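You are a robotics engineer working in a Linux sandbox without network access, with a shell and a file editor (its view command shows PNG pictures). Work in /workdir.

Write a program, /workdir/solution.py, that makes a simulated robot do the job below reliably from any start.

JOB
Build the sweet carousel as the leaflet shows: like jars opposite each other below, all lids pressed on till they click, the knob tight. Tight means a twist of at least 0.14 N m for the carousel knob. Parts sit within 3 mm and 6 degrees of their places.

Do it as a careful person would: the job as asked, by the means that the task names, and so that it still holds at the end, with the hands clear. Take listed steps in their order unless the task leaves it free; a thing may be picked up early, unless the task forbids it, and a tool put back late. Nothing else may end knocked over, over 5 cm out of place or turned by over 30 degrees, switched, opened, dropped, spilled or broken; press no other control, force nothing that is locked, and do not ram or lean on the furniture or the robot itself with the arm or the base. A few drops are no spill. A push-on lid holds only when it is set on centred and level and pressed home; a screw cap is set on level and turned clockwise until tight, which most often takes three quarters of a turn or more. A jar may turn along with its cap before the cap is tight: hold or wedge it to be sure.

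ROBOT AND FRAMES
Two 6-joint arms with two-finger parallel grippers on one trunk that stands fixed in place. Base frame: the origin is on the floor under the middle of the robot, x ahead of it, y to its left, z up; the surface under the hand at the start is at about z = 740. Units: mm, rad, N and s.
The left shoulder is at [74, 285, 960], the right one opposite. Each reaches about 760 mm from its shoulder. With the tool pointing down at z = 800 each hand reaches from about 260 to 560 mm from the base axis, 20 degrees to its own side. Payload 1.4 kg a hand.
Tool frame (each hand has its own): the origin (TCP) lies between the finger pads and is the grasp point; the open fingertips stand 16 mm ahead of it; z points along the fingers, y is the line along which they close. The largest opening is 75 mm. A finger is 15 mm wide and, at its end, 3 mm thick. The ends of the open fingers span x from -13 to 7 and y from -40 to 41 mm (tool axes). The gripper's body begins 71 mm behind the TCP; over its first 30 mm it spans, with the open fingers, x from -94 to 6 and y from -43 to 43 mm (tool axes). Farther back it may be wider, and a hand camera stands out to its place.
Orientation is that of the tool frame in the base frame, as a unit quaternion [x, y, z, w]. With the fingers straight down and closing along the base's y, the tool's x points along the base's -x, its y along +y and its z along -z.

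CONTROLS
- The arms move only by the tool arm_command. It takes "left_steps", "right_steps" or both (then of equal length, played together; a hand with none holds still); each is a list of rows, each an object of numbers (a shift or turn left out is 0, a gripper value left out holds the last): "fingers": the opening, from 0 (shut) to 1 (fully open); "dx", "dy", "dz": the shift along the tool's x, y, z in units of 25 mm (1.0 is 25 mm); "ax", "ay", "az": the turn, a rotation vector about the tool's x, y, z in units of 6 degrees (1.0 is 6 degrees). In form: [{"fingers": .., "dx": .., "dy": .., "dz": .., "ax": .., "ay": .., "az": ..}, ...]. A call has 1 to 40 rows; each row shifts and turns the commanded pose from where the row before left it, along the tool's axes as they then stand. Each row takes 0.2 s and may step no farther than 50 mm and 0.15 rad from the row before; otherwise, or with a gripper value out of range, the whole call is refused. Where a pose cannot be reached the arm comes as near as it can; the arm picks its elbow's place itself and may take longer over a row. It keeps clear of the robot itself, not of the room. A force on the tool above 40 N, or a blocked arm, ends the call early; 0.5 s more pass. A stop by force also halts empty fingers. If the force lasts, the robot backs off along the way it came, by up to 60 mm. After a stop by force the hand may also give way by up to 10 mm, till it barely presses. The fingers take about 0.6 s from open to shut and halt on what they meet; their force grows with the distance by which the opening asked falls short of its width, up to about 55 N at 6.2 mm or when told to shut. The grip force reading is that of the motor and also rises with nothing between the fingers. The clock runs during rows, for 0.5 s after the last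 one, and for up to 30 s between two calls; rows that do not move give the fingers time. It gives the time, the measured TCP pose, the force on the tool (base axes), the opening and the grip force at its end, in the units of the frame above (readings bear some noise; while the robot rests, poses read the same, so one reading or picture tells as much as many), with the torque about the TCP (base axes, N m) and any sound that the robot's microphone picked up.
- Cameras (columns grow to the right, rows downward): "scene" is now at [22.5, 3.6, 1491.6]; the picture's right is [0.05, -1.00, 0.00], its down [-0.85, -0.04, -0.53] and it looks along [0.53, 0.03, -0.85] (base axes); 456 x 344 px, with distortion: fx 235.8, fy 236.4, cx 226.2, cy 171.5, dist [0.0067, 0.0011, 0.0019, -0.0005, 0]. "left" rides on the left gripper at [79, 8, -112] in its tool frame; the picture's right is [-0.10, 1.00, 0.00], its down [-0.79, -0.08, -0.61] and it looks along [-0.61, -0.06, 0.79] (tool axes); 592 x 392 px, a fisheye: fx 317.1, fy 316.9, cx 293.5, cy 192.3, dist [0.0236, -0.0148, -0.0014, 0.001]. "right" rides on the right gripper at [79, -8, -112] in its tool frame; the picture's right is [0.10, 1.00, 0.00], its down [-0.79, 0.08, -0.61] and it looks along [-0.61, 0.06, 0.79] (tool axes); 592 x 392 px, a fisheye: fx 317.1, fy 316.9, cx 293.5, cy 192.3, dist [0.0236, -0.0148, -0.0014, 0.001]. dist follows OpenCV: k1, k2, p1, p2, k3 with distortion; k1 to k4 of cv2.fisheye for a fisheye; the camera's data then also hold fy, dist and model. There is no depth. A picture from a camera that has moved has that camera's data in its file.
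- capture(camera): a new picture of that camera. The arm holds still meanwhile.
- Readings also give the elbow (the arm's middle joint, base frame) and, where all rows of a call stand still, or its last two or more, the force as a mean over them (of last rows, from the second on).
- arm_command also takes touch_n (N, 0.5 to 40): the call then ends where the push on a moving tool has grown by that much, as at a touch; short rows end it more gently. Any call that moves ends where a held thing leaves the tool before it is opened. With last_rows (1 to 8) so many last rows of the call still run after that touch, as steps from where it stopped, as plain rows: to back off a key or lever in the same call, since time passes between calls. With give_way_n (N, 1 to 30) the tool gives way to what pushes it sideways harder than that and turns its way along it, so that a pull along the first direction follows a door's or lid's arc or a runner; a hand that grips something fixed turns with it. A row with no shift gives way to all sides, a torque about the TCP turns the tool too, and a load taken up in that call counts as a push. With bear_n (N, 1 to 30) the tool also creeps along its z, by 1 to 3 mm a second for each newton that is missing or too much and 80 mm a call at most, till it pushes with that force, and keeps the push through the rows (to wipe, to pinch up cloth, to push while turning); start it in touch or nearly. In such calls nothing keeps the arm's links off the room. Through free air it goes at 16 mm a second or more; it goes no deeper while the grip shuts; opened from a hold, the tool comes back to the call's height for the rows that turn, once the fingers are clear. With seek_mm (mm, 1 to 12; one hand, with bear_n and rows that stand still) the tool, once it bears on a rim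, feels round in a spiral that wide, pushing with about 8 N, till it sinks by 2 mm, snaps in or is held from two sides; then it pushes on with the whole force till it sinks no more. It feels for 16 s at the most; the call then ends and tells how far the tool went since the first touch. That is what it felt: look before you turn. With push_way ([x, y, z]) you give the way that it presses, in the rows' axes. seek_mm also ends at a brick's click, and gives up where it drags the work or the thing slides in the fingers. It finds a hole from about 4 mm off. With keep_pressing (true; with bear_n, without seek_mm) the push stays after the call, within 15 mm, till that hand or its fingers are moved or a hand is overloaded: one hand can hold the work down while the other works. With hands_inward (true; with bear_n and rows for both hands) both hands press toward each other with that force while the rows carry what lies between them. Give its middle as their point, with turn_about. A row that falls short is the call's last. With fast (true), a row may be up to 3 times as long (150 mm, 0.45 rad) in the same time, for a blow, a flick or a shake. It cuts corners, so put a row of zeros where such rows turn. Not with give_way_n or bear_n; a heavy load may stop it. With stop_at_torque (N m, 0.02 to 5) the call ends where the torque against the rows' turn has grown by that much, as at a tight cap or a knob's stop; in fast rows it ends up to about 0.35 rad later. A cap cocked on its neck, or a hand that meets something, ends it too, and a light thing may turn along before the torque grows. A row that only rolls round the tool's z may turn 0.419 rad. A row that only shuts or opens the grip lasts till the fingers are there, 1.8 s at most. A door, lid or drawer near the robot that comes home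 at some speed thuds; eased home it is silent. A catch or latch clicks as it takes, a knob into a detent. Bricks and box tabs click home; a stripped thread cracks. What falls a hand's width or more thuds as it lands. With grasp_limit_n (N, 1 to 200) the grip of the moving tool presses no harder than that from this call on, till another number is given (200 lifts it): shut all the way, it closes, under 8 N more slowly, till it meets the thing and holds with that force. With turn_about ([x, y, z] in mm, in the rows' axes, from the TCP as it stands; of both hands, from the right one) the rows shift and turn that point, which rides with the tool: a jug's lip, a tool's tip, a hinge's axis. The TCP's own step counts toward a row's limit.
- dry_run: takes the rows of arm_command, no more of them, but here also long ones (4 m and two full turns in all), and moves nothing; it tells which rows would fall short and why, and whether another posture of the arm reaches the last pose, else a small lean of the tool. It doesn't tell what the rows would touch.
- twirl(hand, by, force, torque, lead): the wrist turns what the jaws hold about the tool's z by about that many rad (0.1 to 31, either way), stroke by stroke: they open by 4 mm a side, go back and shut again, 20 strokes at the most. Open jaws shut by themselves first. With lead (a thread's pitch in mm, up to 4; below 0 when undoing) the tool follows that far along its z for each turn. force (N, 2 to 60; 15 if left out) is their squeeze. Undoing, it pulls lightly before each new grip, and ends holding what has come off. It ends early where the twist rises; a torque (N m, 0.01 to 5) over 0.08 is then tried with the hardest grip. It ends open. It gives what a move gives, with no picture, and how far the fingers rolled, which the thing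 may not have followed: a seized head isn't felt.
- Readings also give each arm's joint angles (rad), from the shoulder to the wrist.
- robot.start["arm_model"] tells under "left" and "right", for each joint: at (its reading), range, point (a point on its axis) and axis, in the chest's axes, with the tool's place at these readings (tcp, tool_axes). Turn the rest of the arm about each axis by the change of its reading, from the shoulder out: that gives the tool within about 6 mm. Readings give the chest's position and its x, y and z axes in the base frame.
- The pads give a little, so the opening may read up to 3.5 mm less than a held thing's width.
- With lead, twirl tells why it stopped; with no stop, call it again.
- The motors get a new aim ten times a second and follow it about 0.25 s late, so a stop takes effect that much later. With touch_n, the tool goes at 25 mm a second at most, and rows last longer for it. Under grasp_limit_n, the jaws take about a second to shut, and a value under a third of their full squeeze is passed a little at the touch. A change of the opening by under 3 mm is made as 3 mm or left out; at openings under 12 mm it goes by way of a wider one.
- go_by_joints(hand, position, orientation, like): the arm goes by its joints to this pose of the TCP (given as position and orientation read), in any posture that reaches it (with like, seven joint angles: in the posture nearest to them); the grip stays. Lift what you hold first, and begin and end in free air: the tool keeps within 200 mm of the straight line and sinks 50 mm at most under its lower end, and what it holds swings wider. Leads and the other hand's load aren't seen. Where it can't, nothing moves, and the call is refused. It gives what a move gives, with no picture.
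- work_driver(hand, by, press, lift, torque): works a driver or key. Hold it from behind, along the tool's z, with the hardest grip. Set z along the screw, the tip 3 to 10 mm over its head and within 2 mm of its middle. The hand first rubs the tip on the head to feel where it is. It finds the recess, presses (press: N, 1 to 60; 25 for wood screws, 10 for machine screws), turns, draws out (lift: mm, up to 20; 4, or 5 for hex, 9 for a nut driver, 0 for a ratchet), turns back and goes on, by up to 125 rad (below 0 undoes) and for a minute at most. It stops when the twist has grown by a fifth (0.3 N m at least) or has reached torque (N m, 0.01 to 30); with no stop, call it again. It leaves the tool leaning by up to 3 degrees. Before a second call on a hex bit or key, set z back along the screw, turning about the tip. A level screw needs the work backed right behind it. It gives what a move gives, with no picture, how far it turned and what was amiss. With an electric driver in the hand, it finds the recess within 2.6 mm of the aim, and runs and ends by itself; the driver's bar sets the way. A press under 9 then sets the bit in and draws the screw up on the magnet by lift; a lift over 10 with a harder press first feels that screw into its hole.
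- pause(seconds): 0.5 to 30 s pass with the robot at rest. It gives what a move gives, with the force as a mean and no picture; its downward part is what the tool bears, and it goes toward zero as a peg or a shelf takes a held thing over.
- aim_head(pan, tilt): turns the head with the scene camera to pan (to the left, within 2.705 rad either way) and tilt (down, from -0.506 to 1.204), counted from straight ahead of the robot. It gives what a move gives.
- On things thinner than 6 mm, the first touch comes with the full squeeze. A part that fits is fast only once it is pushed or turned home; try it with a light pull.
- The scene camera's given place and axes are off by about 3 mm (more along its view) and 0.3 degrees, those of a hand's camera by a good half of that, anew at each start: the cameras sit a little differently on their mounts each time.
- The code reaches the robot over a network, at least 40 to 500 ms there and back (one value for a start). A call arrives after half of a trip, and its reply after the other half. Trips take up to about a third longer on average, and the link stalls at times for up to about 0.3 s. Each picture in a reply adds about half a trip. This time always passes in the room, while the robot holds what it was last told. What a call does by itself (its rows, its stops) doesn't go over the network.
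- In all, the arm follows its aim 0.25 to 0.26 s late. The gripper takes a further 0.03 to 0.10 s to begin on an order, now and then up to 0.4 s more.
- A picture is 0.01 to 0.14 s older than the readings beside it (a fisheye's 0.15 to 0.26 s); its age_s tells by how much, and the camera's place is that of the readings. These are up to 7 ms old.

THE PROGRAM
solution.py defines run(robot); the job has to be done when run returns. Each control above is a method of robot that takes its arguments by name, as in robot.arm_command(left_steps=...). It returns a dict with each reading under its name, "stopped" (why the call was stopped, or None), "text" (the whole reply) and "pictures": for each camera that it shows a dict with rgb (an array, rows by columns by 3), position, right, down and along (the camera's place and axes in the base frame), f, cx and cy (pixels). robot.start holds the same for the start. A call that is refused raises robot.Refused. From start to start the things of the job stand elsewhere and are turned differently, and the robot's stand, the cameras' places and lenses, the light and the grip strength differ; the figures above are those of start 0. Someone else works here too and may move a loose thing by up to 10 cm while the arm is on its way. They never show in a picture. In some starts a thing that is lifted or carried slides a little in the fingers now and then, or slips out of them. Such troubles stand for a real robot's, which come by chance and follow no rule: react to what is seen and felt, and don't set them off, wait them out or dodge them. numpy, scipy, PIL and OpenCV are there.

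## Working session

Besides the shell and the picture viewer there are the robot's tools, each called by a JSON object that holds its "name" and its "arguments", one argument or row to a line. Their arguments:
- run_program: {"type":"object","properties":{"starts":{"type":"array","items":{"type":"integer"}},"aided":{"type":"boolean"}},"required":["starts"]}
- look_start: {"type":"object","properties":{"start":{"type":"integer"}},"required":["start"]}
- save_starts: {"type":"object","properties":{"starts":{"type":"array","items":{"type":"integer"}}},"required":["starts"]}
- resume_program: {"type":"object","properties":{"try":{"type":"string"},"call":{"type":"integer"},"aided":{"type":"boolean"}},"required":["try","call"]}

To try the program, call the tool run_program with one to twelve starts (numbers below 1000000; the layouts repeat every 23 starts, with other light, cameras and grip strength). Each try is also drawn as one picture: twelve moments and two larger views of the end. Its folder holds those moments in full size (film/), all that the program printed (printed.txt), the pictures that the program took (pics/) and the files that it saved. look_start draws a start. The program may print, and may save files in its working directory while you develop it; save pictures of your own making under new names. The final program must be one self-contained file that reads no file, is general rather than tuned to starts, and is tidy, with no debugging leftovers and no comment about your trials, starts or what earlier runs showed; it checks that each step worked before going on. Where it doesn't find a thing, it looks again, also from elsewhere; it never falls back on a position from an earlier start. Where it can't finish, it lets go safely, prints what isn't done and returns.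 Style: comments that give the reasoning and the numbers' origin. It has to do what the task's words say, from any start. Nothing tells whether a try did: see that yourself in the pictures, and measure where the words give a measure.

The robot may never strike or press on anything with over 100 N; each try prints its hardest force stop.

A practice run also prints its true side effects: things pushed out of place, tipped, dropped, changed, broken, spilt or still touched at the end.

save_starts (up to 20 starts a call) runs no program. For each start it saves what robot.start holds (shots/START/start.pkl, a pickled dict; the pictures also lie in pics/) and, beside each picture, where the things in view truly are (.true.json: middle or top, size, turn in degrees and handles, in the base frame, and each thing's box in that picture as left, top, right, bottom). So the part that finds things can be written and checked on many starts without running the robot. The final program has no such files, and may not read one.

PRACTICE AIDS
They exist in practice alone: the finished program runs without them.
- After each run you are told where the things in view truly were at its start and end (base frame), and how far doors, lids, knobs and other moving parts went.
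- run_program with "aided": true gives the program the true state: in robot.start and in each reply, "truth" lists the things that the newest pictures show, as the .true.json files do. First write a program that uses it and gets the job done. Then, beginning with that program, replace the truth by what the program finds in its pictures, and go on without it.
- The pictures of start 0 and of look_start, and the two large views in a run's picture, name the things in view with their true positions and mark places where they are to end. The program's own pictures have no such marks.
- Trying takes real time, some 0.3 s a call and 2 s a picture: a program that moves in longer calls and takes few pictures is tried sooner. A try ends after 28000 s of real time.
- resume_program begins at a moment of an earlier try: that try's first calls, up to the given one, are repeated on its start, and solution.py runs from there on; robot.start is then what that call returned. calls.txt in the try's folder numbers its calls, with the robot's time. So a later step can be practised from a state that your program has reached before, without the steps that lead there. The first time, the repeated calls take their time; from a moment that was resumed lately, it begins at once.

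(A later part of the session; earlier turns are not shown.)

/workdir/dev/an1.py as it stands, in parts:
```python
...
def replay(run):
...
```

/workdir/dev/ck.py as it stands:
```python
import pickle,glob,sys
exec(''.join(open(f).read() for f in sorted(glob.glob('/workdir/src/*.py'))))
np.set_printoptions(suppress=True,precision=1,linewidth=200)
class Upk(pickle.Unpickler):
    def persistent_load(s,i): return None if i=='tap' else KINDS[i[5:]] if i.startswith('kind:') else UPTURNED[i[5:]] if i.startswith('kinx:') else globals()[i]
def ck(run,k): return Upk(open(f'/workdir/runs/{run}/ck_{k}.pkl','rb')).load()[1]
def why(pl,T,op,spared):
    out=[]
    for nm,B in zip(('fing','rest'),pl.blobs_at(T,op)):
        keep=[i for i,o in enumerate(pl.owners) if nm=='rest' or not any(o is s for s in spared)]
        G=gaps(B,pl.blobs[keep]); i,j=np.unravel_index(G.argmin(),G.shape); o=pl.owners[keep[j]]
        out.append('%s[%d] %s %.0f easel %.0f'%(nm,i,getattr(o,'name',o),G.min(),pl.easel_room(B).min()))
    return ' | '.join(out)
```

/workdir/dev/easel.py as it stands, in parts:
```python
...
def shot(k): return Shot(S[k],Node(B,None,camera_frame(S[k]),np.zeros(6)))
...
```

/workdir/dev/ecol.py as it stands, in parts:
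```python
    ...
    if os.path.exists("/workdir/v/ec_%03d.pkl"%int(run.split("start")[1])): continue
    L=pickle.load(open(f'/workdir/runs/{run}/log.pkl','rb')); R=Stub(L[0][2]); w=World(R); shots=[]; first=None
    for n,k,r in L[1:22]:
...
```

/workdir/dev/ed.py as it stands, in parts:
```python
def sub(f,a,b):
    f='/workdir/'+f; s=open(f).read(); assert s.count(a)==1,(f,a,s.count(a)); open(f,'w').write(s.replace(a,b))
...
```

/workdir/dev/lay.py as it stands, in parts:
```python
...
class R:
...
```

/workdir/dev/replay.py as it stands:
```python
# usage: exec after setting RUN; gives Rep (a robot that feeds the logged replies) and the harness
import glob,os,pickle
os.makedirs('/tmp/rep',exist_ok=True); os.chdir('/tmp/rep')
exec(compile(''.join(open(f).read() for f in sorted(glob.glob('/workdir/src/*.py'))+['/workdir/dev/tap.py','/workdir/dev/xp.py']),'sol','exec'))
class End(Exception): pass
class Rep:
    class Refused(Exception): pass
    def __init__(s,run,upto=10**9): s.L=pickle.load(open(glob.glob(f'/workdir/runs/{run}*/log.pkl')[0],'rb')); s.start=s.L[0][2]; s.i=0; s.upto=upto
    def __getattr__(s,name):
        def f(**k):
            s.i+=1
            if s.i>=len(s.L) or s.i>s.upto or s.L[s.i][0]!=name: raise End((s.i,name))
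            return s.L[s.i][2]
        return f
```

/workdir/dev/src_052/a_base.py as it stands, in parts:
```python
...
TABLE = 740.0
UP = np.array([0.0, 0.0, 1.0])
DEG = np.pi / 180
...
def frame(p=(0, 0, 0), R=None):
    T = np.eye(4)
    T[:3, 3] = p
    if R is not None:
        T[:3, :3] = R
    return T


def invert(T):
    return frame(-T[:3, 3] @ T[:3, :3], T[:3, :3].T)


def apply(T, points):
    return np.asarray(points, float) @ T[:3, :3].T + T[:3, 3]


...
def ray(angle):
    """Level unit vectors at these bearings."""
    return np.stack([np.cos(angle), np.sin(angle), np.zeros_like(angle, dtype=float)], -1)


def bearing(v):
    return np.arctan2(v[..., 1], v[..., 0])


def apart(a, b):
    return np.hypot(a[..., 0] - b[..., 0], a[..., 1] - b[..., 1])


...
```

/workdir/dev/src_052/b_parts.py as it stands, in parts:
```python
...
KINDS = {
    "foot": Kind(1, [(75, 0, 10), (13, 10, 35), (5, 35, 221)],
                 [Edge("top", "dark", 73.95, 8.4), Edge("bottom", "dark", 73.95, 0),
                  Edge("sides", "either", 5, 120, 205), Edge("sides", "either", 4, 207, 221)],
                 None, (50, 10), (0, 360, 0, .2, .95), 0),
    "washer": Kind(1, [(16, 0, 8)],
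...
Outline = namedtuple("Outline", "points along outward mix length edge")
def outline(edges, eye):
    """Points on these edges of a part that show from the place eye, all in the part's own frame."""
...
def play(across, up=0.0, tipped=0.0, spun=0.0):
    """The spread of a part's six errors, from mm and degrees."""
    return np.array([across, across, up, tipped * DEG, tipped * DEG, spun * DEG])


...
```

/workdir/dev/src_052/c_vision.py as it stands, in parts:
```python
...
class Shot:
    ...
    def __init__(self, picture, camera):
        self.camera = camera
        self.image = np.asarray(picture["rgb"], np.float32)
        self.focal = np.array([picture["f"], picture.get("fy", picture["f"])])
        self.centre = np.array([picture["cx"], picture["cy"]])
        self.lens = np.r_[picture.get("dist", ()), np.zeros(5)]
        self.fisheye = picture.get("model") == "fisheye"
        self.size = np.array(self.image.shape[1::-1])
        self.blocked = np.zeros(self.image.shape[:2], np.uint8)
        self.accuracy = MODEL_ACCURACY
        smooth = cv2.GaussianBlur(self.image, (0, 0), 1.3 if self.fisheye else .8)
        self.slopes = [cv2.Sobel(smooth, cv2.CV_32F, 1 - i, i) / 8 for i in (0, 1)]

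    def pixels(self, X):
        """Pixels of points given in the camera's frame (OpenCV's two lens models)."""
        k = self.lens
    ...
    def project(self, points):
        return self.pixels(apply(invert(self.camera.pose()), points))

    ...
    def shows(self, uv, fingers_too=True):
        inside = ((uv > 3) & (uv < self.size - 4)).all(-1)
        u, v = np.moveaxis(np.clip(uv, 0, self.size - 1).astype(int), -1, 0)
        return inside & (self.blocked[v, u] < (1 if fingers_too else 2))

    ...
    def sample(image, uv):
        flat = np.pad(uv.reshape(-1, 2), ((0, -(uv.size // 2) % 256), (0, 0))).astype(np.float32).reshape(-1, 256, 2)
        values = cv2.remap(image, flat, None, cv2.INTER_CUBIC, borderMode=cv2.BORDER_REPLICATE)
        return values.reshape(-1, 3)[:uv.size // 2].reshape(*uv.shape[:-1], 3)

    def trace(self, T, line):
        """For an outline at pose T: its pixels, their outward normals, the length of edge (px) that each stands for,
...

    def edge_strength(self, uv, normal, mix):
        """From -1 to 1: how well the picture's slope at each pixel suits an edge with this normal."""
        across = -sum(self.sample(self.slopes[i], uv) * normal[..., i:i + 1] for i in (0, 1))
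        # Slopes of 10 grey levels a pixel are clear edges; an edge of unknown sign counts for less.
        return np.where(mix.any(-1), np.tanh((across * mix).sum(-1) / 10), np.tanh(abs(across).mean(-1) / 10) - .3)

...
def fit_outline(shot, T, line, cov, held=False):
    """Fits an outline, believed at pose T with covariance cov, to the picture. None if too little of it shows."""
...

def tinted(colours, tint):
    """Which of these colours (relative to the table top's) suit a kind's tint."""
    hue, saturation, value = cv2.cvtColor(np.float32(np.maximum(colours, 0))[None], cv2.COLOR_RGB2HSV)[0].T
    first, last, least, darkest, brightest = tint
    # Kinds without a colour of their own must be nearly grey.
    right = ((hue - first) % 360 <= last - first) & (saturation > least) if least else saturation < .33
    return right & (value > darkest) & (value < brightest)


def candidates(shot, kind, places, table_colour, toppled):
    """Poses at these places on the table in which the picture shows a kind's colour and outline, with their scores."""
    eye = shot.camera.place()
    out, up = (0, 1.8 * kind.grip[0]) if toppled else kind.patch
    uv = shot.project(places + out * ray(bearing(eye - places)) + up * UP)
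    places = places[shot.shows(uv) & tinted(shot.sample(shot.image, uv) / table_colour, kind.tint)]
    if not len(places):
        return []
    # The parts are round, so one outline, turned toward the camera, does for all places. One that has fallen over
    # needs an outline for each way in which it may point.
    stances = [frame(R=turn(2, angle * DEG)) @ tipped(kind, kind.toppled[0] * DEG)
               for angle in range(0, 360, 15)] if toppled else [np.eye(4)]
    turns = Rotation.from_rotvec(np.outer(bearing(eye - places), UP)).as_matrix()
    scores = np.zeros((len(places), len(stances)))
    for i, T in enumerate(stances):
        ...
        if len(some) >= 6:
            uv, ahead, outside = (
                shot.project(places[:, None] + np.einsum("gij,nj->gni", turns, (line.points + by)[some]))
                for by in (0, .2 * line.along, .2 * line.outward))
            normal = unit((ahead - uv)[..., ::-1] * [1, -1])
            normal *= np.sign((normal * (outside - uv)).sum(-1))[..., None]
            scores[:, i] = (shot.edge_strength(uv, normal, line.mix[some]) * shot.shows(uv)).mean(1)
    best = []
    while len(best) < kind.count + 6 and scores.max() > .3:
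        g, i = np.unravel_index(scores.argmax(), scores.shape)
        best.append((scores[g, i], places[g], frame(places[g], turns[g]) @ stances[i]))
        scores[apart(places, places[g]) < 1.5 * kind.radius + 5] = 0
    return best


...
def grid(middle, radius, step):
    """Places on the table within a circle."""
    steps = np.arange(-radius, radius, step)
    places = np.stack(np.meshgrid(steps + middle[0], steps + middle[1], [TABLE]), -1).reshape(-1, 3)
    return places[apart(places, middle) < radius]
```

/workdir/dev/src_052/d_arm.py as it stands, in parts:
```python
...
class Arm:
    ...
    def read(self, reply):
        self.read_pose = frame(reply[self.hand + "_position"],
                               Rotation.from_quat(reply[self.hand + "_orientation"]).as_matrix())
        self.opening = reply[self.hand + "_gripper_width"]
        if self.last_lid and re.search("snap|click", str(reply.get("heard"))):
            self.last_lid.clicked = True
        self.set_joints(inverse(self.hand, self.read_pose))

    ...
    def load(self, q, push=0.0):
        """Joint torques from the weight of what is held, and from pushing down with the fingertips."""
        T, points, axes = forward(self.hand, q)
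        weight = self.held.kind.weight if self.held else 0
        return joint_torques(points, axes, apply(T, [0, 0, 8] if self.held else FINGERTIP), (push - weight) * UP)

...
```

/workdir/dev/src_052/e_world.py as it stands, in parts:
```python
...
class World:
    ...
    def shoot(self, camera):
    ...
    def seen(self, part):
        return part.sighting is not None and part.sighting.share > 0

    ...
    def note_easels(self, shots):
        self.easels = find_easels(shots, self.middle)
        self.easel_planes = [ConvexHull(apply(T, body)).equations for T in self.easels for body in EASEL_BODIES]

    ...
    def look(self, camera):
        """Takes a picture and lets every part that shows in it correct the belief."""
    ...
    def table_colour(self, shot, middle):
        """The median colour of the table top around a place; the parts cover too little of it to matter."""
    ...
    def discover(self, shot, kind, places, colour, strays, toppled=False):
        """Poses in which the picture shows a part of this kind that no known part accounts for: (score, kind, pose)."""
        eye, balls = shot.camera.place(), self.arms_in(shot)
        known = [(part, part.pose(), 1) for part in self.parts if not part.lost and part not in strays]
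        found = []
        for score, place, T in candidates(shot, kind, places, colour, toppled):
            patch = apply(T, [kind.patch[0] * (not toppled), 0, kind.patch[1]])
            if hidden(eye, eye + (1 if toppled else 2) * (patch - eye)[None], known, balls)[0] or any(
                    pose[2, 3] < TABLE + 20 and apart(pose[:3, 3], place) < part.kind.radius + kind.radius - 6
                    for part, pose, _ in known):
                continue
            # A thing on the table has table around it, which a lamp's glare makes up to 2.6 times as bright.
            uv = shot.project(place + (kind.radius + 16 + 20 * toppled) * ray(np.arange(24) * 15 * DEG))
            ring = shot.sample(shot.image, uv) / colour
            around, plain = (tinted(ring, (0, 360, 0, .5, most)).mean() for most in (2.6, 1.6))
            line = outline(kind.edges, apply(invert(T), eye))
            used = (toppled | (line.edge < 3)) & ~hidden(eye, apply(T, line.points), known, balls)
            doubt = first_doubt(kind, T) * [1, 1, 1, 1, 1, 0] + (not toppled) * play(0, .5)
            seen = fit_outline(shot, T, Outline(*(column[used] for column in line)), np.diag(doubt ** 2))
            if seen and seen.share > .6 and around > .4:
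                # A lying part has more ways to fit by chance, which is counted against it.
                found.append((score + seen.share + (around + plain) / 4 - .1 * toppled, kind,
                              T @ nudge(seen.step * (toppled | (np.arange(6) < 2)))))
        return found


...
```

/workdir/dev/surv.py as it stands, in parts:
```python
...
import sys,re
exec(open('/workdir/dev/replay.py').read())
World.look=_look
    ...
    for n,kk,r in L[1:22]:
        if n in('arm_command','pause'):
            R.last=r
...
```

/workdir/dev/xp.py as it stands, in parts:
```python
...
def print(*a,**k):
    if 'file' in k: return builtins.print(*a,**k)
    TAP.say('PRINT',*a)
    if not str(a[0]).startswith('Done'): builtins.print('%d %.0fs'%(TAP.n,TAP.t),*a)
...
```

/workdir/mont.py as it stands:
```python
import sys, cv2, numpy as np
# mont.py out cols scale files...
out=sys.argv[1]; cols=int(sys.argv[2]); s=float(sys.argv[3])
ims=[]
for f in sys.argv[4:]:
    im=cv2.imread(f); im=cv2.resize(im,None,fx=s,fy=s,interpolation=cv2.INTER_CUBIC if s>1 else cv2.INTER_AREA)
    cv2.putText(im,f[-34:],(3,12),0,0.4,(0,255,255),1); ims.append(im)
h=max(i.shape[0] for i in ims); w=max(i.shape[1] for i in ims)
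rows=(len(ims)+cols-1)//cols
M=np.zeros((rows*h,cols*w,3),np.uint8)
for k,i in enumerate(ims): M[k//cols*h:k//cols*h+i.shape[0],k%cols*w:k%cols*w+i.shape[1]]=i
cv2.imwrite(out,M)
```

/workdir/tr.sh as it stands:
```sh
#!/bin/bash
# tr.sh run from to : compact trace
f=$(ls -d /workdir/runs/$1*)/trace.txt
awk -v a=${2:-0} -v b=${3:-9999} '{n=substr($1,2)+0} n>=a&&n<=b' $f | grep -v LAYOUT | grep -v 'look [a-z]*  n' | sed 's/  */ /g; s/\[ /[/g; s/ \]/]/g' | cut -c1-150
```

```bash
cd /workdir && PYTHONPATH=dev python - <<'E'
from ed import *
f='src/c_vision.py'
sub(f,'''    def edge_strength(self''','''    def shade(self, places, table_colour):
        """How much of the usual light falls on the table at these places. The robot's shadow leaves about 0.4."""
        return np.clip((self.sample(self.backdrop, self.project(places)) / table_colour).mean(-1), .35, 1)

    def edge_strength(self''')
sub(f,'''        self.slopes = [cv2.Sobel(smooth, cv2.CV_32F, 1 - i, i) / 8 for i in (0, 1)]
''','''        self.slopes = [cv2.Sobel(smooth, cv2.CV_32F, 1 - i, i) / 8 for i in (0, 1)]
        # A median over about three times a jar's width takes the small parts out of the picture.
        self.backdrop = np.float32(cv2.medianBlur(np.uint8(self.image), 121 if self.fisheye else 41))
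''')
sub(f,'''def tinted(colours, tint):
    """Which of these colours (relative to the table top's) suit a kind's tint."""''','''def tinted(colours, tint, shade=1):
    """Which of these colours (relative to the table top's) suit a kind's tint, in this much of the usual light."""''')
sub(f,"(value > darkest) &","(value > darkest * shade) &")
sub(f,'''    places = places[shot.shows(uv) & tinted(shot.sample(shot.image, uv) / table_colour, kind.tint)]
''','''    suits = tinted(shot.sample(shot.image, uv) / table_colour, kind.tint, shot.shade(places, table_colour))
    places = places[shot.shows(uv) & suits]
''')
f='src/e_world.py'
sub(f,'''            around, plain = (tinted(ring, (0, 360, 0, .5, most)).mean() for most in (2.6, 1.6))
''','''            around = tinted(ring, (0, 360, 0, .5, 2.6), shot.shade(place, colour)).mean()
            plain = tinted(ring, (0, 360, 0, .5, 1.6)).mean()
''')
E
export OMP_NUM_THREADS=1; time (python dev/surv.py 0 > v/s0.txt & python dev/surv.py 1 > v/s1.txt; wait); cat v/s0.txt v/s1.txt
```

```text
12 [17, 17, 18, 19, 19] 17 [] 
49 [19, 19, 20, 20, 20] 20 [('mint jar', 570, -60)] 
53 [17, 19, 19, 19, 19] 19 [('mint jar', 600, 330)] LEFT
66 [15, 15, 18, 18, 19] 18 [] 
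72 [17, 18, 19, 19, 19] 19 [('sleeve', 630, -210)] 
80 [14, 16, 18, 19, 19] 19 [('mint jar', 600, 360)] 
82 [18, 19, 19, 20, 20] 20 [('mint jar', 570, -210)] 
86 [16, 19, 19, 19, 19] 19 [('sleeve', 210, -180)] 
88 [15, 16, 19, 20, 20] 19 [('grape jar', 660, -60)] 
90 [16, 16, 20, 20, 20] 19 [('mint jar', 600, -210), ('grape jar', 330, -420)] 
102 [19, 19, 19, 19, 19] 19 [('mint jar', 720, 60)] LEFT
104 [17, 17, 17, 18, 19] 16 [('sleeve', 690, -210), ('sleeve', 270, 0)] LEFT
41 first, last, sure, phantoms [718 812 792  12]
21 [16, 18, 19, 19, 19] 19 [('grape jar', 570, -420), ('mint jar', 600, -210)] LEFT
37 [18, 18, 19, 19, 19] 19 [('sleeve', 210, -300)] 
48 [17, 18, 18, 19, 19] 19 [('mint jar', 450, -270)] 
52 [15, 18, 19, 20, 20] 19 [('white lid', 600, -300)] 
58 [17, 17, 18, 19, 19] 18 [] 
83 [15, 17, 19, 19, 19] 19 [('sleeve', 210, -300)] 
99 [18, 18, 19, 19, 19] 19 [('knob', 240, 30)] LEFT
129 [13, 15, 18, 19, 20] 18 [('sleeve', 390, -270), ('washer', 360, -270), ('washer', 330, -510), ('white lid', 210, -270)] 
41 first, last, sure, phantoms [733 814 793  11]
real	3m55.461s
user	7m12.196s
sys	0m24.639s
```

```bash
cd /workdir && cat > dev/whynot.py <<'E'
# for each true part that is not known after a look: at which stage its discovery fails
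_search=World.search
def search(s,shot):
    _search(s,shot); seen=[]
    for n,q in T:
        if any(apart(q,z)<25 for z in seen): continue
        seen.append(q)
        if any(p.name==n and not p.lost and apart(q,p.place())<25 for p in s.parts): continue
        kind=KINDS[n]; P=np.r_[q,TABLE]; uv=shot.project(P+20*UP)
        if not shot.shows(uv): continue
        col=s.table_colour(shot,s.middle); pl=grid(P,10,3)
        if col is None: continue
        eye=shot.camera.place(); c=shot.sample(shot.image,shot.project(P+kind.patch[0]*ray(bearing(eye-P))+kind.patch[1]*UP))/col
        hsv=cv2.cvtColor(np.float32(c)[None,None],cv2.COLOR_RGB2HSV)[0,0]
        cs=candidates(shot,kind,pl,col,False); txt=''
        for sc,place,TT in cs[:1]:
            line=outline(kind.edges,apply(invert(TT),eye)); used=line.edge<3
            se=fit_outline(shot,TT,Outline(*(c_[used] for c_ in line)),np.diag((play(3)+play(0,.5))**2))
            ring=shot.sample(shot.image,shot.project(place+(kind.radius+16)*ray(np.arange(24)*15*DEG)))/col
            txt='score %.2f share %s around %.2f disc %d'%(sc,se and round(se.share,2),tinted(ring,(0,360,0,.5,2.6),shot.shade(place,col)).mean(),len(s.discover(shot,kind,pl,col,[])))
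        builtins.print('   ',k,'hand' if shot.fisheye else 'scene',n,q.round(),'hsv %.0f %.2f %.2f shade %.2f'%(*hsv,shot.shade(P,col)),txt)
World.search=search
E
export OMP_NUM_THREADS=1; export PATCH="exec(open('/workdir/dev/whynot.py').read())"; python dev/surv.py 1 99 58 21 37 48 83 & python dev/surv.py 0 12 66 86 104 90 > v/s0.txt; wait; cat v/s0.txt
```

```text
    21 scene grape jar [ 285. -389.] hsv 269 0.47 0.43 shade 1.00 
    21 scene mint jar [ 550. -199.] hsv 131 0.29 0.90 shade 1.00 
    21 scene mint jar [240. -87.] hsv 154 0.05 0.48 shade 0.86 
    21 scene grape jar [ 568. -375.] hsv 215 0.12 1.37 shade 1.00 
    21 scene knob [341. -50.] hsv 45 0.87 1.17 shade 1.00 score 0.90 share None around 0.83 disc 0
    21 hand mint jar [240. -87.] hsv 129 0.67 0.35 shade 0.71 score 0.30 share 0.68 around 0.79 disc 1
    21 hand grape jar [ 568. -375.] hsv 44 0.02 1.17 shade 0.95 
    21 hand grape jar [ 285. -389.] hsv 275 0.63 0.38 shade 0.70 score 0.44 share 0.86 around 0.83 disc 1
    21 hand grape jar [ 568. -375.] hsv 247 0.23 1.50 shade 1.00 
21 [16, 18, 19, 19, 19] 19 [('mint jar', 600, -210), ('grape jar', 570, -420)] LEFT
    37 scene sleeve [614.  67.] hsv 208 0.11 1.46 shade 1.00 score 0.32 share 0.65 around 1.00 disc 1
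    37 scene knob [729. -11.] hsv 47 0.64 1.54 shade 1.00 score 0.84 share None around 0.79 disc 0
37 [18, 18, 19, 19, 19] 19 [('sleeve', 210, -300)] 
    48 scene mint jar [ 300. -362.] hsv 150 0.38 0.81 shade 1.00 
    48 scene mint jar [ 353. -131.] hsv 149 0.37 1.22 shade 1.00 score 0.31 share 0.52 around 0.92 disc 0
    48 scene white lid [238.  53.] hsv 78 0.02 0.67 shade 0.78 
    48 scene knob [195. 140.] hsv 48 0.59 1.26 shade 0.58 score 0.80 share None around 0.96 disc 0
    48 hand white lid [238.  53.] hsv 93 0.02 0.76 shade 0.86 
    48 hand mint jar [ 300. -362.] hsv 138 0.62 0.65 shade 0.76 score 0.46 share 0.96 around 0.83 disc 1
    48 hand white lid [238.  53.] hsv 20 0.01 0.77 shade 0.87 
    48 hand mint jar [ 300. -362.] hsv 143 0.52 1.18 shade 1.00 
    48 hand white lid [238.  53.] hsv 28 0.06 0.68 shade 0.70 
    48 hand white lid [238.  53.] hsv 79 0.04 0.69 shade 0.80 
48 [17, 18, 18, 19, 19] 19 [('mint jar', 450, -270)] 
    58 scene mint jar [290.  12.] hsv 140 0.40 0.61 shade 0.85 
    58 scene sleeve [688. 172.] hsv 210 0.12 1.38 shade 1.00 
    58 scene sleeve [562. 343.] hsv 293 0.00 0.66 shade 0.90 
    58 scene knob [614. -82.] hsv 47 0.66 1.30 shade 1.00 score 0.92 share None around 0.83 disc 0
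    58 hand mint jar [290.  12.] hsv 135 0.58 0.43 shade 0.81 
    58 hand sleeve [688. 172.] hsv 219 0.09 1.26 shade 0.83 
    58 hand sleeve [562. 343.] hsv 210 0.12 1.16 shade 0.73 
    58 hand sleeve [688. 172.] hsv 359 0.21 0.71 shade 0.88 
    58 hand sleeve [688. 172.] hsv 216 0.10 1.24 shade 1.00 
58 [17, 17, 18, 19, 19] 18 [] 
    83 scene mint jar [ 495. -175.] hsv 144 0.40 0.84 shade 1.00 
    83 scene mint jar [ 510. -256.] hsv 143 0.40 0.85 shade 1.00 
    83 scene mint jar [ 376. -472.] hsv 140 0.39 0.58 shade 1.00 
    83 scene sleeve [614.  67.] hsv 199 0.12 1.33 shade 1.00 
    83 scene knob [724. -18.] hsv 54 0.42 1.63 shade 1.00 score 0.84 share None around 0.88 disc 0
    83 hand mint jar [ 510. -256.] hsv 134 0.59 0.74 shade 1.00 
    83 hand sleeve [614.  67.] hsv 197 0.13 1.51 shade 0.89 
    83 hand mint jar [ 510. -256.] hsv 153 0.18 1.03 shade 1.00 score 0.37 share 0.68 around 0.88 disc 0
83 [15, 17, 19, 19, 19] 19 [('sleeve', 210, -300)] 
    99 scene mint jar [264. -71.] hsv 165 0.18 0.58 shade 0.56 
    99 scene mint jar [596. 324.] hsv 134 0.44 1.16 shade 1.00 
    99 scene white lid [ 626. -267.] hsv 220 0.30 2.80 shade 1.00 score 0.83 share 0.56 around 0.79 disc 0
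    99 hand mint jar [264. -71.] hsv 127 0.65 0.51 shade 0.52 
    99 hand mint jar [596. 324.] hsv 177 0.18 2.19 shade 1.00 
    99 hand white lid [ 626. -267.] hsv 204 0.23 2.82 shade 1.00 score 0.32 share 0.49 around 0.88 disc 0
    99 hand white lid [ 626. -267.] hsv 204 0.21 3.00 shade 1.00 score 0.54 share 0.32 around 0.79 disc 0
    99 hand mint jar [596. 324.] hsv 154 0.29 1.39 shade 0.83 
    99 hand white lid [ 626. -267.] hsv 209 0.23 3.21 shade 1.00 score 0.34 share 0.25 around 0.67 disc 0
99 [18, 18, 19, 19, 19] 19 [('knob', 240, 30)] LEFT
6 first, last, sure, phantoms [101 114 113   6]
    12 scene mint jar [290.  12.] hsv 136 0.35 1.02 shade 0.88 score 0.31 share 0.83 around 1.00 disc 1
    12 scene sleeve [688. 172.] hsv 211 0.10 1.29 shade 1.00 
    12 scene sleeve [564. 335.] hsv 13 0.05 0.79 shade 1.00 
    12 scene washer [486. -67.] hsv 24 0.03 1.20 shade 1.00 
    12 scene knob [611. -82.] hsv 47 0.65 1.49 shade 1.00 score 0.87 share None around 0.79 disc 0
    12 hand sleeve [688. 172.] hsv 2 0.24 0.72 shade 0.77 
    12 hand sleeve [564. 335.] hsv 77 0.04 0.85 shade 0.75 
    12 hand washer [486. -67.] hsv 250 0.02 1.25 shade 1.00 
    12 hand sleeve [688. 172.] hsv 207 0.11 1.05 shade 0.78 
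    12 hand sleeve [564. 335.] hsv 189 0.07 1.45 shade 0.85 
    12 hand washer [486. -67.] hsv 168 0.01 1.15 shade 1.00 
    12 hand washer [486. -67.] hsv 355 0.03 1.07 shade 1.00 
    12 hand sleeve [688. 172.] hsv 201 0.08 1.17 shade 1.00 
    12 hand washer [486. -67.] hsv 6 0.02 1.19 shade 1.00 
12 [17, 17, 18, 19, 19] 17 [] 
    66 scene mint jar [382. 125.] hsv 140 0.34 0.96 shade 1.00 
    66 scene mint jar [ 445. -326.] hsv 138 0.49 0.92 shade 1.00 
    66 scene sleeve [603. 207.] hsv 185 0.10 1.52 shade 1.00 
    66 scene blue lid [741. 115.] hsv 218 0.76 2.00 shade 1.00 score 0.98 share 0.8 around 1.00 disc 0
    66 scene knob [343.   4.] hsv 55 0.60 1.93 shade 1.00 score 0.93 share None around 0.88 disc 0
    66 hand large tier [555. 431.] hsv 355 0.66 1.30 shade 0.99 score 0.40 share 0.54 around 0.71 disc 0
    66 hand small tier [425. 268.] hsv 356 0.72 1.00 shade 0.82 score 0.56 share 0.42 around 0.79 disc 0
    66 hand mint jar [382. 125.] hsv 164 0.13 0.90 shade 0.97 score 0.32 share 0.9 around 1.00 disc 1
    66 hand sleeve [603. 207.] hsv 181 0.11 0.50 shade 0.81 
    66 hand sleeve [603. 207.] hsv 192 0.15 1.46 shade 0.95 
    66 hand sleeve [603. 207.] hsv 198 0.14 2.00 shade 1.00 
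66 [15, 15, 18, 18, 19] 18 [] 
    86 scene mint jar [515. -13.] hsv 144 0.43 1.11 shade 1.00 
    86 scene mint jar [ 463. -144.] hsv 143 0.47 1.08 shade 1.00 score 0.31 share 0.7 around 0.88 disc 1
    86 scene sleeve [604. 323.] hsv 210 0.13 1.97 shade 1.00 
    86 scene mint jar [ 623. -350.] hsv 148 0.33 1.51 shade 1.00 
    86 scene knob [ 271. -124.] hsv 45 0.91 1.06 shade 1.00 score 0.88 share None around 0.79 disc 0
    86 hand mint jar [ 623. -350.] hsv 165 0.11 0.96 shade 1.00 
    86 hand sleeve [604. 323.] hsv 232 0.06 1.40 shade 0.93 score 0.60 share 0.87 around 1.00 disc 1
    86 hand mint jar [ 623. -350.] hsv 113 0.03 1.01 shade 0.71 
    86 hand mint jar [ 623. -350.] hsv 171 0.27 1.48 shade 1.00 
    86 hand sleeve [604. 323.] hsv 212 0.14 1.97 shade 1.00 
86 [16, 19, 19, 19, 19] 19 [('sleeve', 210, -180)] 
    90 scene grape jar [ 285. -389.] hsv 277 0.46 0.35 shade 1.00 
    90 scene mint jar [473. -37.] hsv 158 0.22 0.72 shade 1.00 
    90 scene mint jar [ 550. -199.] hsv 153 0.23 0.86 shade 1.00 
    90 scene mint jar [240. -87.] hsv 197 0.14 0.50 shade 0.95 
    90 hand mint jar [240. -87.] hsv 117 0.63 0.27 shade 0.81 
90 [16, 16, 20, 20, 20] 19 [('grape jar', 330, -420), ('mint jar', 600, -210)] 
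    104 scene mint jar [290.  12.] hsv 147 0.40 1.01 shade 0.90 score 0.32 share 0.65 around 1.00 disc 0
    104 scene sleeve [688. 172.] hsv 207 0.12 1.71 shade 1.00 
    104 scene sleeve [589. 334.] hsv 92 0.02 0.94 shade 1.00 
    104 scene knob [613. -82.] hsv 44 0.74 1.46 shade 1.00 score 0.94 share None around 0.83 disc 0
    104 hand mint jar [290.  12.] hsv 140 0.62 0.73 shade 0.92 
    104 hand sleeve [688. 172.] hsv 221 0.05 1.29 shade 0.91 
    104 hand sleeve [688. 172.] hsv 213 0.09 1.27 shade 1.00 
    104 hand sleeve [589. 334.] hsv 184 0.05 1.97 shade 1.00 
    104 hand sleeve [688. 172.] hsv 202 0.11 1.77 shade 1.00 score 0.38 share 0.97 around 1.00 disc 1
104 [17, 17, 17, 18, 19] 16 [('sleeve', 270, 0), ('sleeve', 690, -210)] LEFT
5 first, last, sure, phantoms [81 96 89  5]
```

```bash
cd /workdir && cp src/c_vision.py /tmp/c_vision.py && sed -i 's/scores.max() > .3:/scores.max() > .2:/' src/c_vision.py && export OMP_NUM_THREADS=1; export PATCH="_sh=Shot.shade; Shot.shade=lambda *a:.65*_sh(*a)"; time (python dev/surv.py 0 > v/s0.txt & python dev/surv.py 1 > v/s1.txt; wait); cat v/s0.txt v/s1.txt; cp /tmp/c_vision.py src/c_vision.py
```

```text
12 [18, 18, 19, 19, 19] 18 [] 
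45 [18, 19, 19, 20, 20] 18 [('mint jar', 630, -330)] 
47 [19, 19, 20, 19, 19] 18 [('washer', 420, -150)] LEFT
49 [19, 19, 20, 20, 20] 20 [('mint jar', 570, -60)] 
53 [18, 19, 19, 19, 19] 19 [('mint jar', 600, 330)] LEFT
66 [16, 16, 18, 18, 19] 18 [] 
72 [18, 18, 19, 19, 19] 19 [] 
80 [16, 18, 18, 19, 19] 19 [('mint jar', 600, 360)] 
82 [19, 19, 19, 20, 20] 20 [('mint jar', 570, -210)] 
86 [17, 18, 19, 19, 19] 19 [('mint jar', 540, 0), ('sleeve', 210, -180)] 
90 [18, 19, 19, 20, 20] 20 [('mint jar', 600, -210)] 
104 [18, 18, 18, 18, 19] 17 [('sleeve', 690, -210)] LEFT
41 first, last, sure, phantoms [749 812 797  10]
19 [19, 20, 20, 20, 20] 20 [('mint jar', 540, -120)] 
21 [18, 19, 20, 20, 20] 20 [('mint jar', 600, -210)] 
37 [18, 18, 19, 19, 19] 19 [('sleeve', 210, -300)] 
48 [18, 18, 18, 19, 19] 19 [('mint jar', 450, -270)] 
58 [18, 18, 19, 19, 19] 19 [] 
67 [19, 19, 19, 20, 20] 18 [('mint jar', 600, -210)] 
83 [18, 18, 20, 20, 20] 20 [('sleeve', 210, -300)] 
91 [18, 19, 19, 19, 19] 19 [('mint jar', 630, -330)] LEFT
99 [18, 18, 19, 19, 19] 19 [('knob', 240, 30)] LEFT
129 [13, 15, 18, 19, 20] 18 [('washer', 360, -270), ('washer', 330, -510), ('sleeve', 390, -270), ('white lid', 210, -270)] 
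41 first, last, sure, phantoms [755 815 796  12]
real	5m27.118s
user	9m48.627s
sys	0m45.222s
```

```bash
cd /workdir && ls -d runs/*start48 runs/*start12; d=$(ls -d runs/*start48 | tail -1); ./tr.sh $(basename $d) 0 50 | cut -c1-120; cd $d; python ../../mont.py ../../v/a.png 2 1 o004.jpg o006.jpg o011.jpg ../053_start99/o008.jpg
```

```text
runs/030_start12
runs/045_start48
[4 10s] look scene lt0:0.7/0*999 st0:0.9/0*999 ff0:0.9/0*999 bl0:1.0/0*999 bl1:1.0/0*999 bl2:0.8/0*999 gj0:0.9/0*999 gj1
[6 23s] look left lt0:1.0/11 mj1:0.9/0*999 n 16
[8 26s] look left mj2:1.0/0*999 n 16
[11 40s] look right kk0:1.0/0*999 n 17
[13 45s] CHECKPOINT 0
[13 45s] hand_on wl0[276 93 740] left 0 left 38 ()
[13 45s] bring left wl0[276 93 740] 0 seat[241 53 740]
[16 70s] look left wl3:0.6/1 n 12
[19 74s] reach left miss [-0.1 0. -0.3] hd 14 down 0 q3 2.02 err[5.1 0.9 0.5] t0
[23 80s] look left wl0:0.8/0 n 3
[23 80s] inspect [1.8 0.7 30.1] sd 0.00 tilt 0.4 err[5.1 0.2 -0.4] t0 
[25 83s] lower [-0.2 0.2 -0.4] hd -0 q3 1.99
[27 86s] hand_on kk0[195 140 740] left 0 left 38 ()
[27 86s] bring left kk0[195 140 740] 0 seat[241 128 740]
[29 96s] look left st0:0.5/0 bl0:0.0/0 bl1:0.0/0 wl3:0.0/0 n 6
[30 98s] reach left miss [-0.5 -0.2 -0.7] hd 41 down 0 q3 2.46 
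[34 105s] look left wl0:0.5/0 ss0:0.5/0 kk0:0.9/0 n 7
[34 105s] inspect [2.8 -1.1 29.9] sd 0.00 tilt 0.4 
[36 109s] lower [-0.6 0.9 -0.] hd -0 q3 2.25
[38 112s] bring left ww0[519 208 740] 50 seat[403 99 775]
[42 126s] look left wl0:0.6/0 n 7
[43 128s] reach left miss [0. 0.3 1.1] hd -65 down 50 q3 1.58 err[4.8 0.8 0.] t0
[47 138s] look left ff0:0.5/0 ww0:0.7/0 n 9
[47 138s] inspect [-1.5 0.3 215.1] sd 0.75 tilt 0.7 err[4.6 0.8 0.1] t0 err[5.1 0.6 0.5] t0
[49 140s] look left ww0:0.8/0 n 9
[50 140s] inspect [-0.7 0. 194.7] sd 0.68 tilt 0.2 err[4.4 0.6 0.7] t0 err[5.1 0.5 0.5] t0
```

View /workdir/v/a.png

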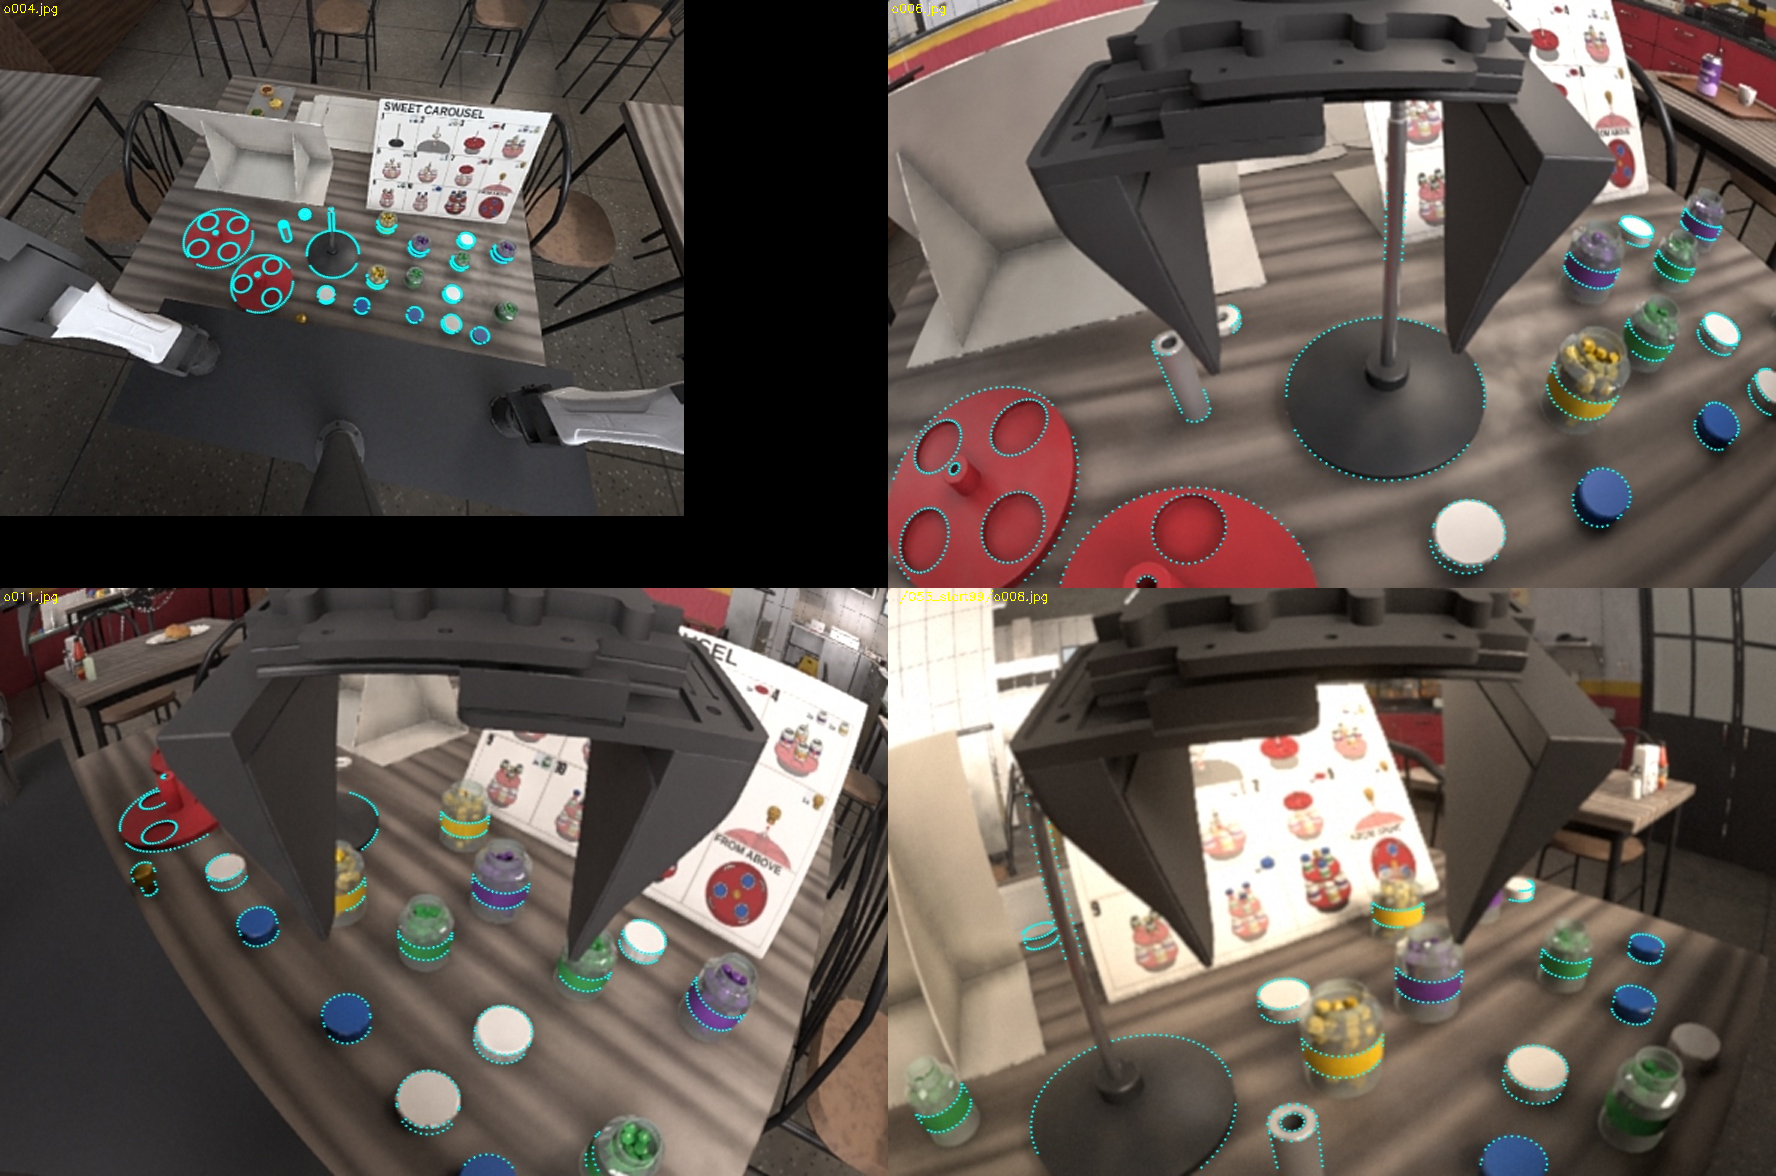

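```bash
cd /workdir && cat > dev/dim.py <<'E'
import sys
exec(open('/workdir/dev/replay.py').read())
World.look=_look
class TAP:
    say=staticmethod(lambda *a:0)
class Stub:
    def __init__(s,start): s.start=start; s.r=None
    def capture(s,**k): return s.r
    def pause(s,**k): return s.last
run,name,x,y,upto=sys.argv[1:6]; P=np.array([float(x),float(y),TABLE]); kind=KINDS[name]
L=pickle.load(open(f'/workdir/runs/{run}/log.pkl','rb')); R=Stub(L[0][2]); w=World(R); first=None; crops=[]
for i,(n,kk,r) in enumerate(L[1:int(upto)],1):
    if n in('arm_command','pause'):
        R.last=r
        for a in w.arms.values(): a.read(r)
    if n=='capture':
        c=kk['camera']; R.r=r
        if first is None: first=w.shoot(c); w.note_easels([first])
        shot=w.look(c); uv=shot.project(P+25*UP)
        if not shot.shows(uv): continue
        best=[]
        for q in grid(P,8,2):
            T=frame(q); line=outline(kind.edges,apply(invert(T),shot.camera.place())); u,nm,ln,_=shot.trace(T,line); k=(line.edge<3)&line.mix.any(1)
            e=shot.edge_strength(u[k],nm[k],line.mix[k])*shot.shows(u[k]); best.append((e.mean(),q,[e[line.edge[k]==j].mean().round(2) for j in range(3) if (line.edge[k]==j).any()]))
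        sc,q,es=max(best,key=lambda b:b[0]); T=frame(q); line=outline(kind.edges,apply(invert(T),shot.camera.place()))
        se=fit_outline(shot,T,Outline(*(c_[line.edge<3] for c_ in line)),np.diag((play(3)+play(0,.5))**2))
        builtins.print(i,c,'score %.2f'%sc,np.array(es).round(2).tolist(),'share',se and round(se.share,2),'backdrop',shot.sample(shot.backdrop,uv).round(),'known',any(p.name==name and apart(p.place(),P)<20 and not p.lost for p in w.parts))
        h=40 if shot.fisheye else 15; im=cv2.getRectSubPix(shot.image,(2*h,2*h),tuple(map(float,uv))); crops.append(cv2.resize(im,(200,200),interpolation=cv2.INTER_CUBIC)[...,::-1])
cv2.imwrite('/workdir/v/a.png',np.clip(np.hstack(crops[:9]),0,255).astype(np.uint8))
E
OMP_NUM_THREADS=1 python dev/dim.py 053_start99 "mint jar" 264 -71 57 2>&1 | grep -v Warn
```

```text
3 scene score 0.12 [0.19, -0.14, 0.41] share 0.15 backdrop [71. 67. 53.] known False
4 scene score 0.11 [0.2, -0.16, 0.38] share 0.18 backdrop [71. 65. 54.] known False
6 left score 0.25 [0.33, 0.23, 0.13] share 0.57 backdrop [49. 44. 37.] known False
8 left score 0.32 [0.39, 0.31, 0.2] share 0.66 backdrop [54. 47. 39.] known True
11 right score 0.30 [0.38, 0.31, 0.11] share 0.74 backdrop [40. 36. 29.] known True
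14 scene score 0.12 [0.18, -0.14, 0.4] share 0.15 backdrop [71. 65. 54.] known True
23 scene score 0.11 [0.17, -0.15, 0.42] share 0.11 backdrop [72. 67. 53.] known True
31 left score 0.22 [0.3, 0.18, 0.14] share 0.53 backdrop [51. 45. 38.] known True
33 left score 0.19 [0.22, 0.2, 0.11] share 0.36 backdrop [62. 56. 49.] known True
42 right score 0.25 [0.33, 0.24, 0.09] share 0.48 backdrop [45. 41. 35.] known True
47 scene score 0.06 [0.17, -0.26, 0.39] share 0.04 backdrop [69. 65. 52.] known True
52 scene score 0.07 [0.16, -0.17, 0.31] share 0.03 backdrop [67. 61. 49.] known True
```

View /workdir/v/a.png

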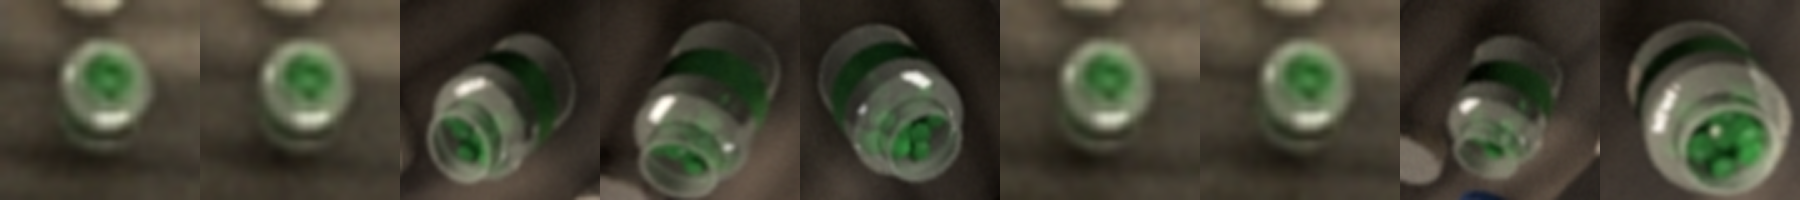

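```bash
cd /workdir && cat > dev/lev.py <<'E'
exec(open('/workdir/dev/ev.py').read().split("def draw")[0])
rows=[]; noise=[]
for f in sorted(glob.glob('/workdir/v/ec_*.pkl')):
    k=int(f[-7:-4]); d=load(k)
    for s in d['S']:
        for n,p,ok in d['parts']:
            if n in('foot','large tier','small tier'): continue
            uv=s.project(p+10*UP)
            if s.shows(uv): rows.append((k,s.fisheye,s.sample(s.backdrop,uv).mean()))
        g=s.image@np.float32([-.5,1,-.5]); r=g-cv2.GaussianBlur(g,(0,0),2); m=(s.backdrop.mean(2)<60)
        if m.sum()>999: noise.append((s.fisheye,1.48*np.median(abs(r[m]))))
rows=np.array(rows); noise=np.array(noise)
for fe in (0,1):
    print(fe,np.percentile(rows[rows[:,1]==fe,2],[.5,2,10,25,50,75,90]),'noise',np.percentile(noise[noise[:,0]==fe,1],[10,50,90,100]))
E
OMP_NUM_THREADS=1 python dev/lev.py
```

```text
0 [ 59.2  68.5  78.5  88.3 101.1 117.5 135.3] noise [0.5 0.7 1.2 1.4]
1 [ 48.6  57.7  71.4  82.4  94.6 108.7 123.2] noise [0.5 0.7 1.2 1.4]
```

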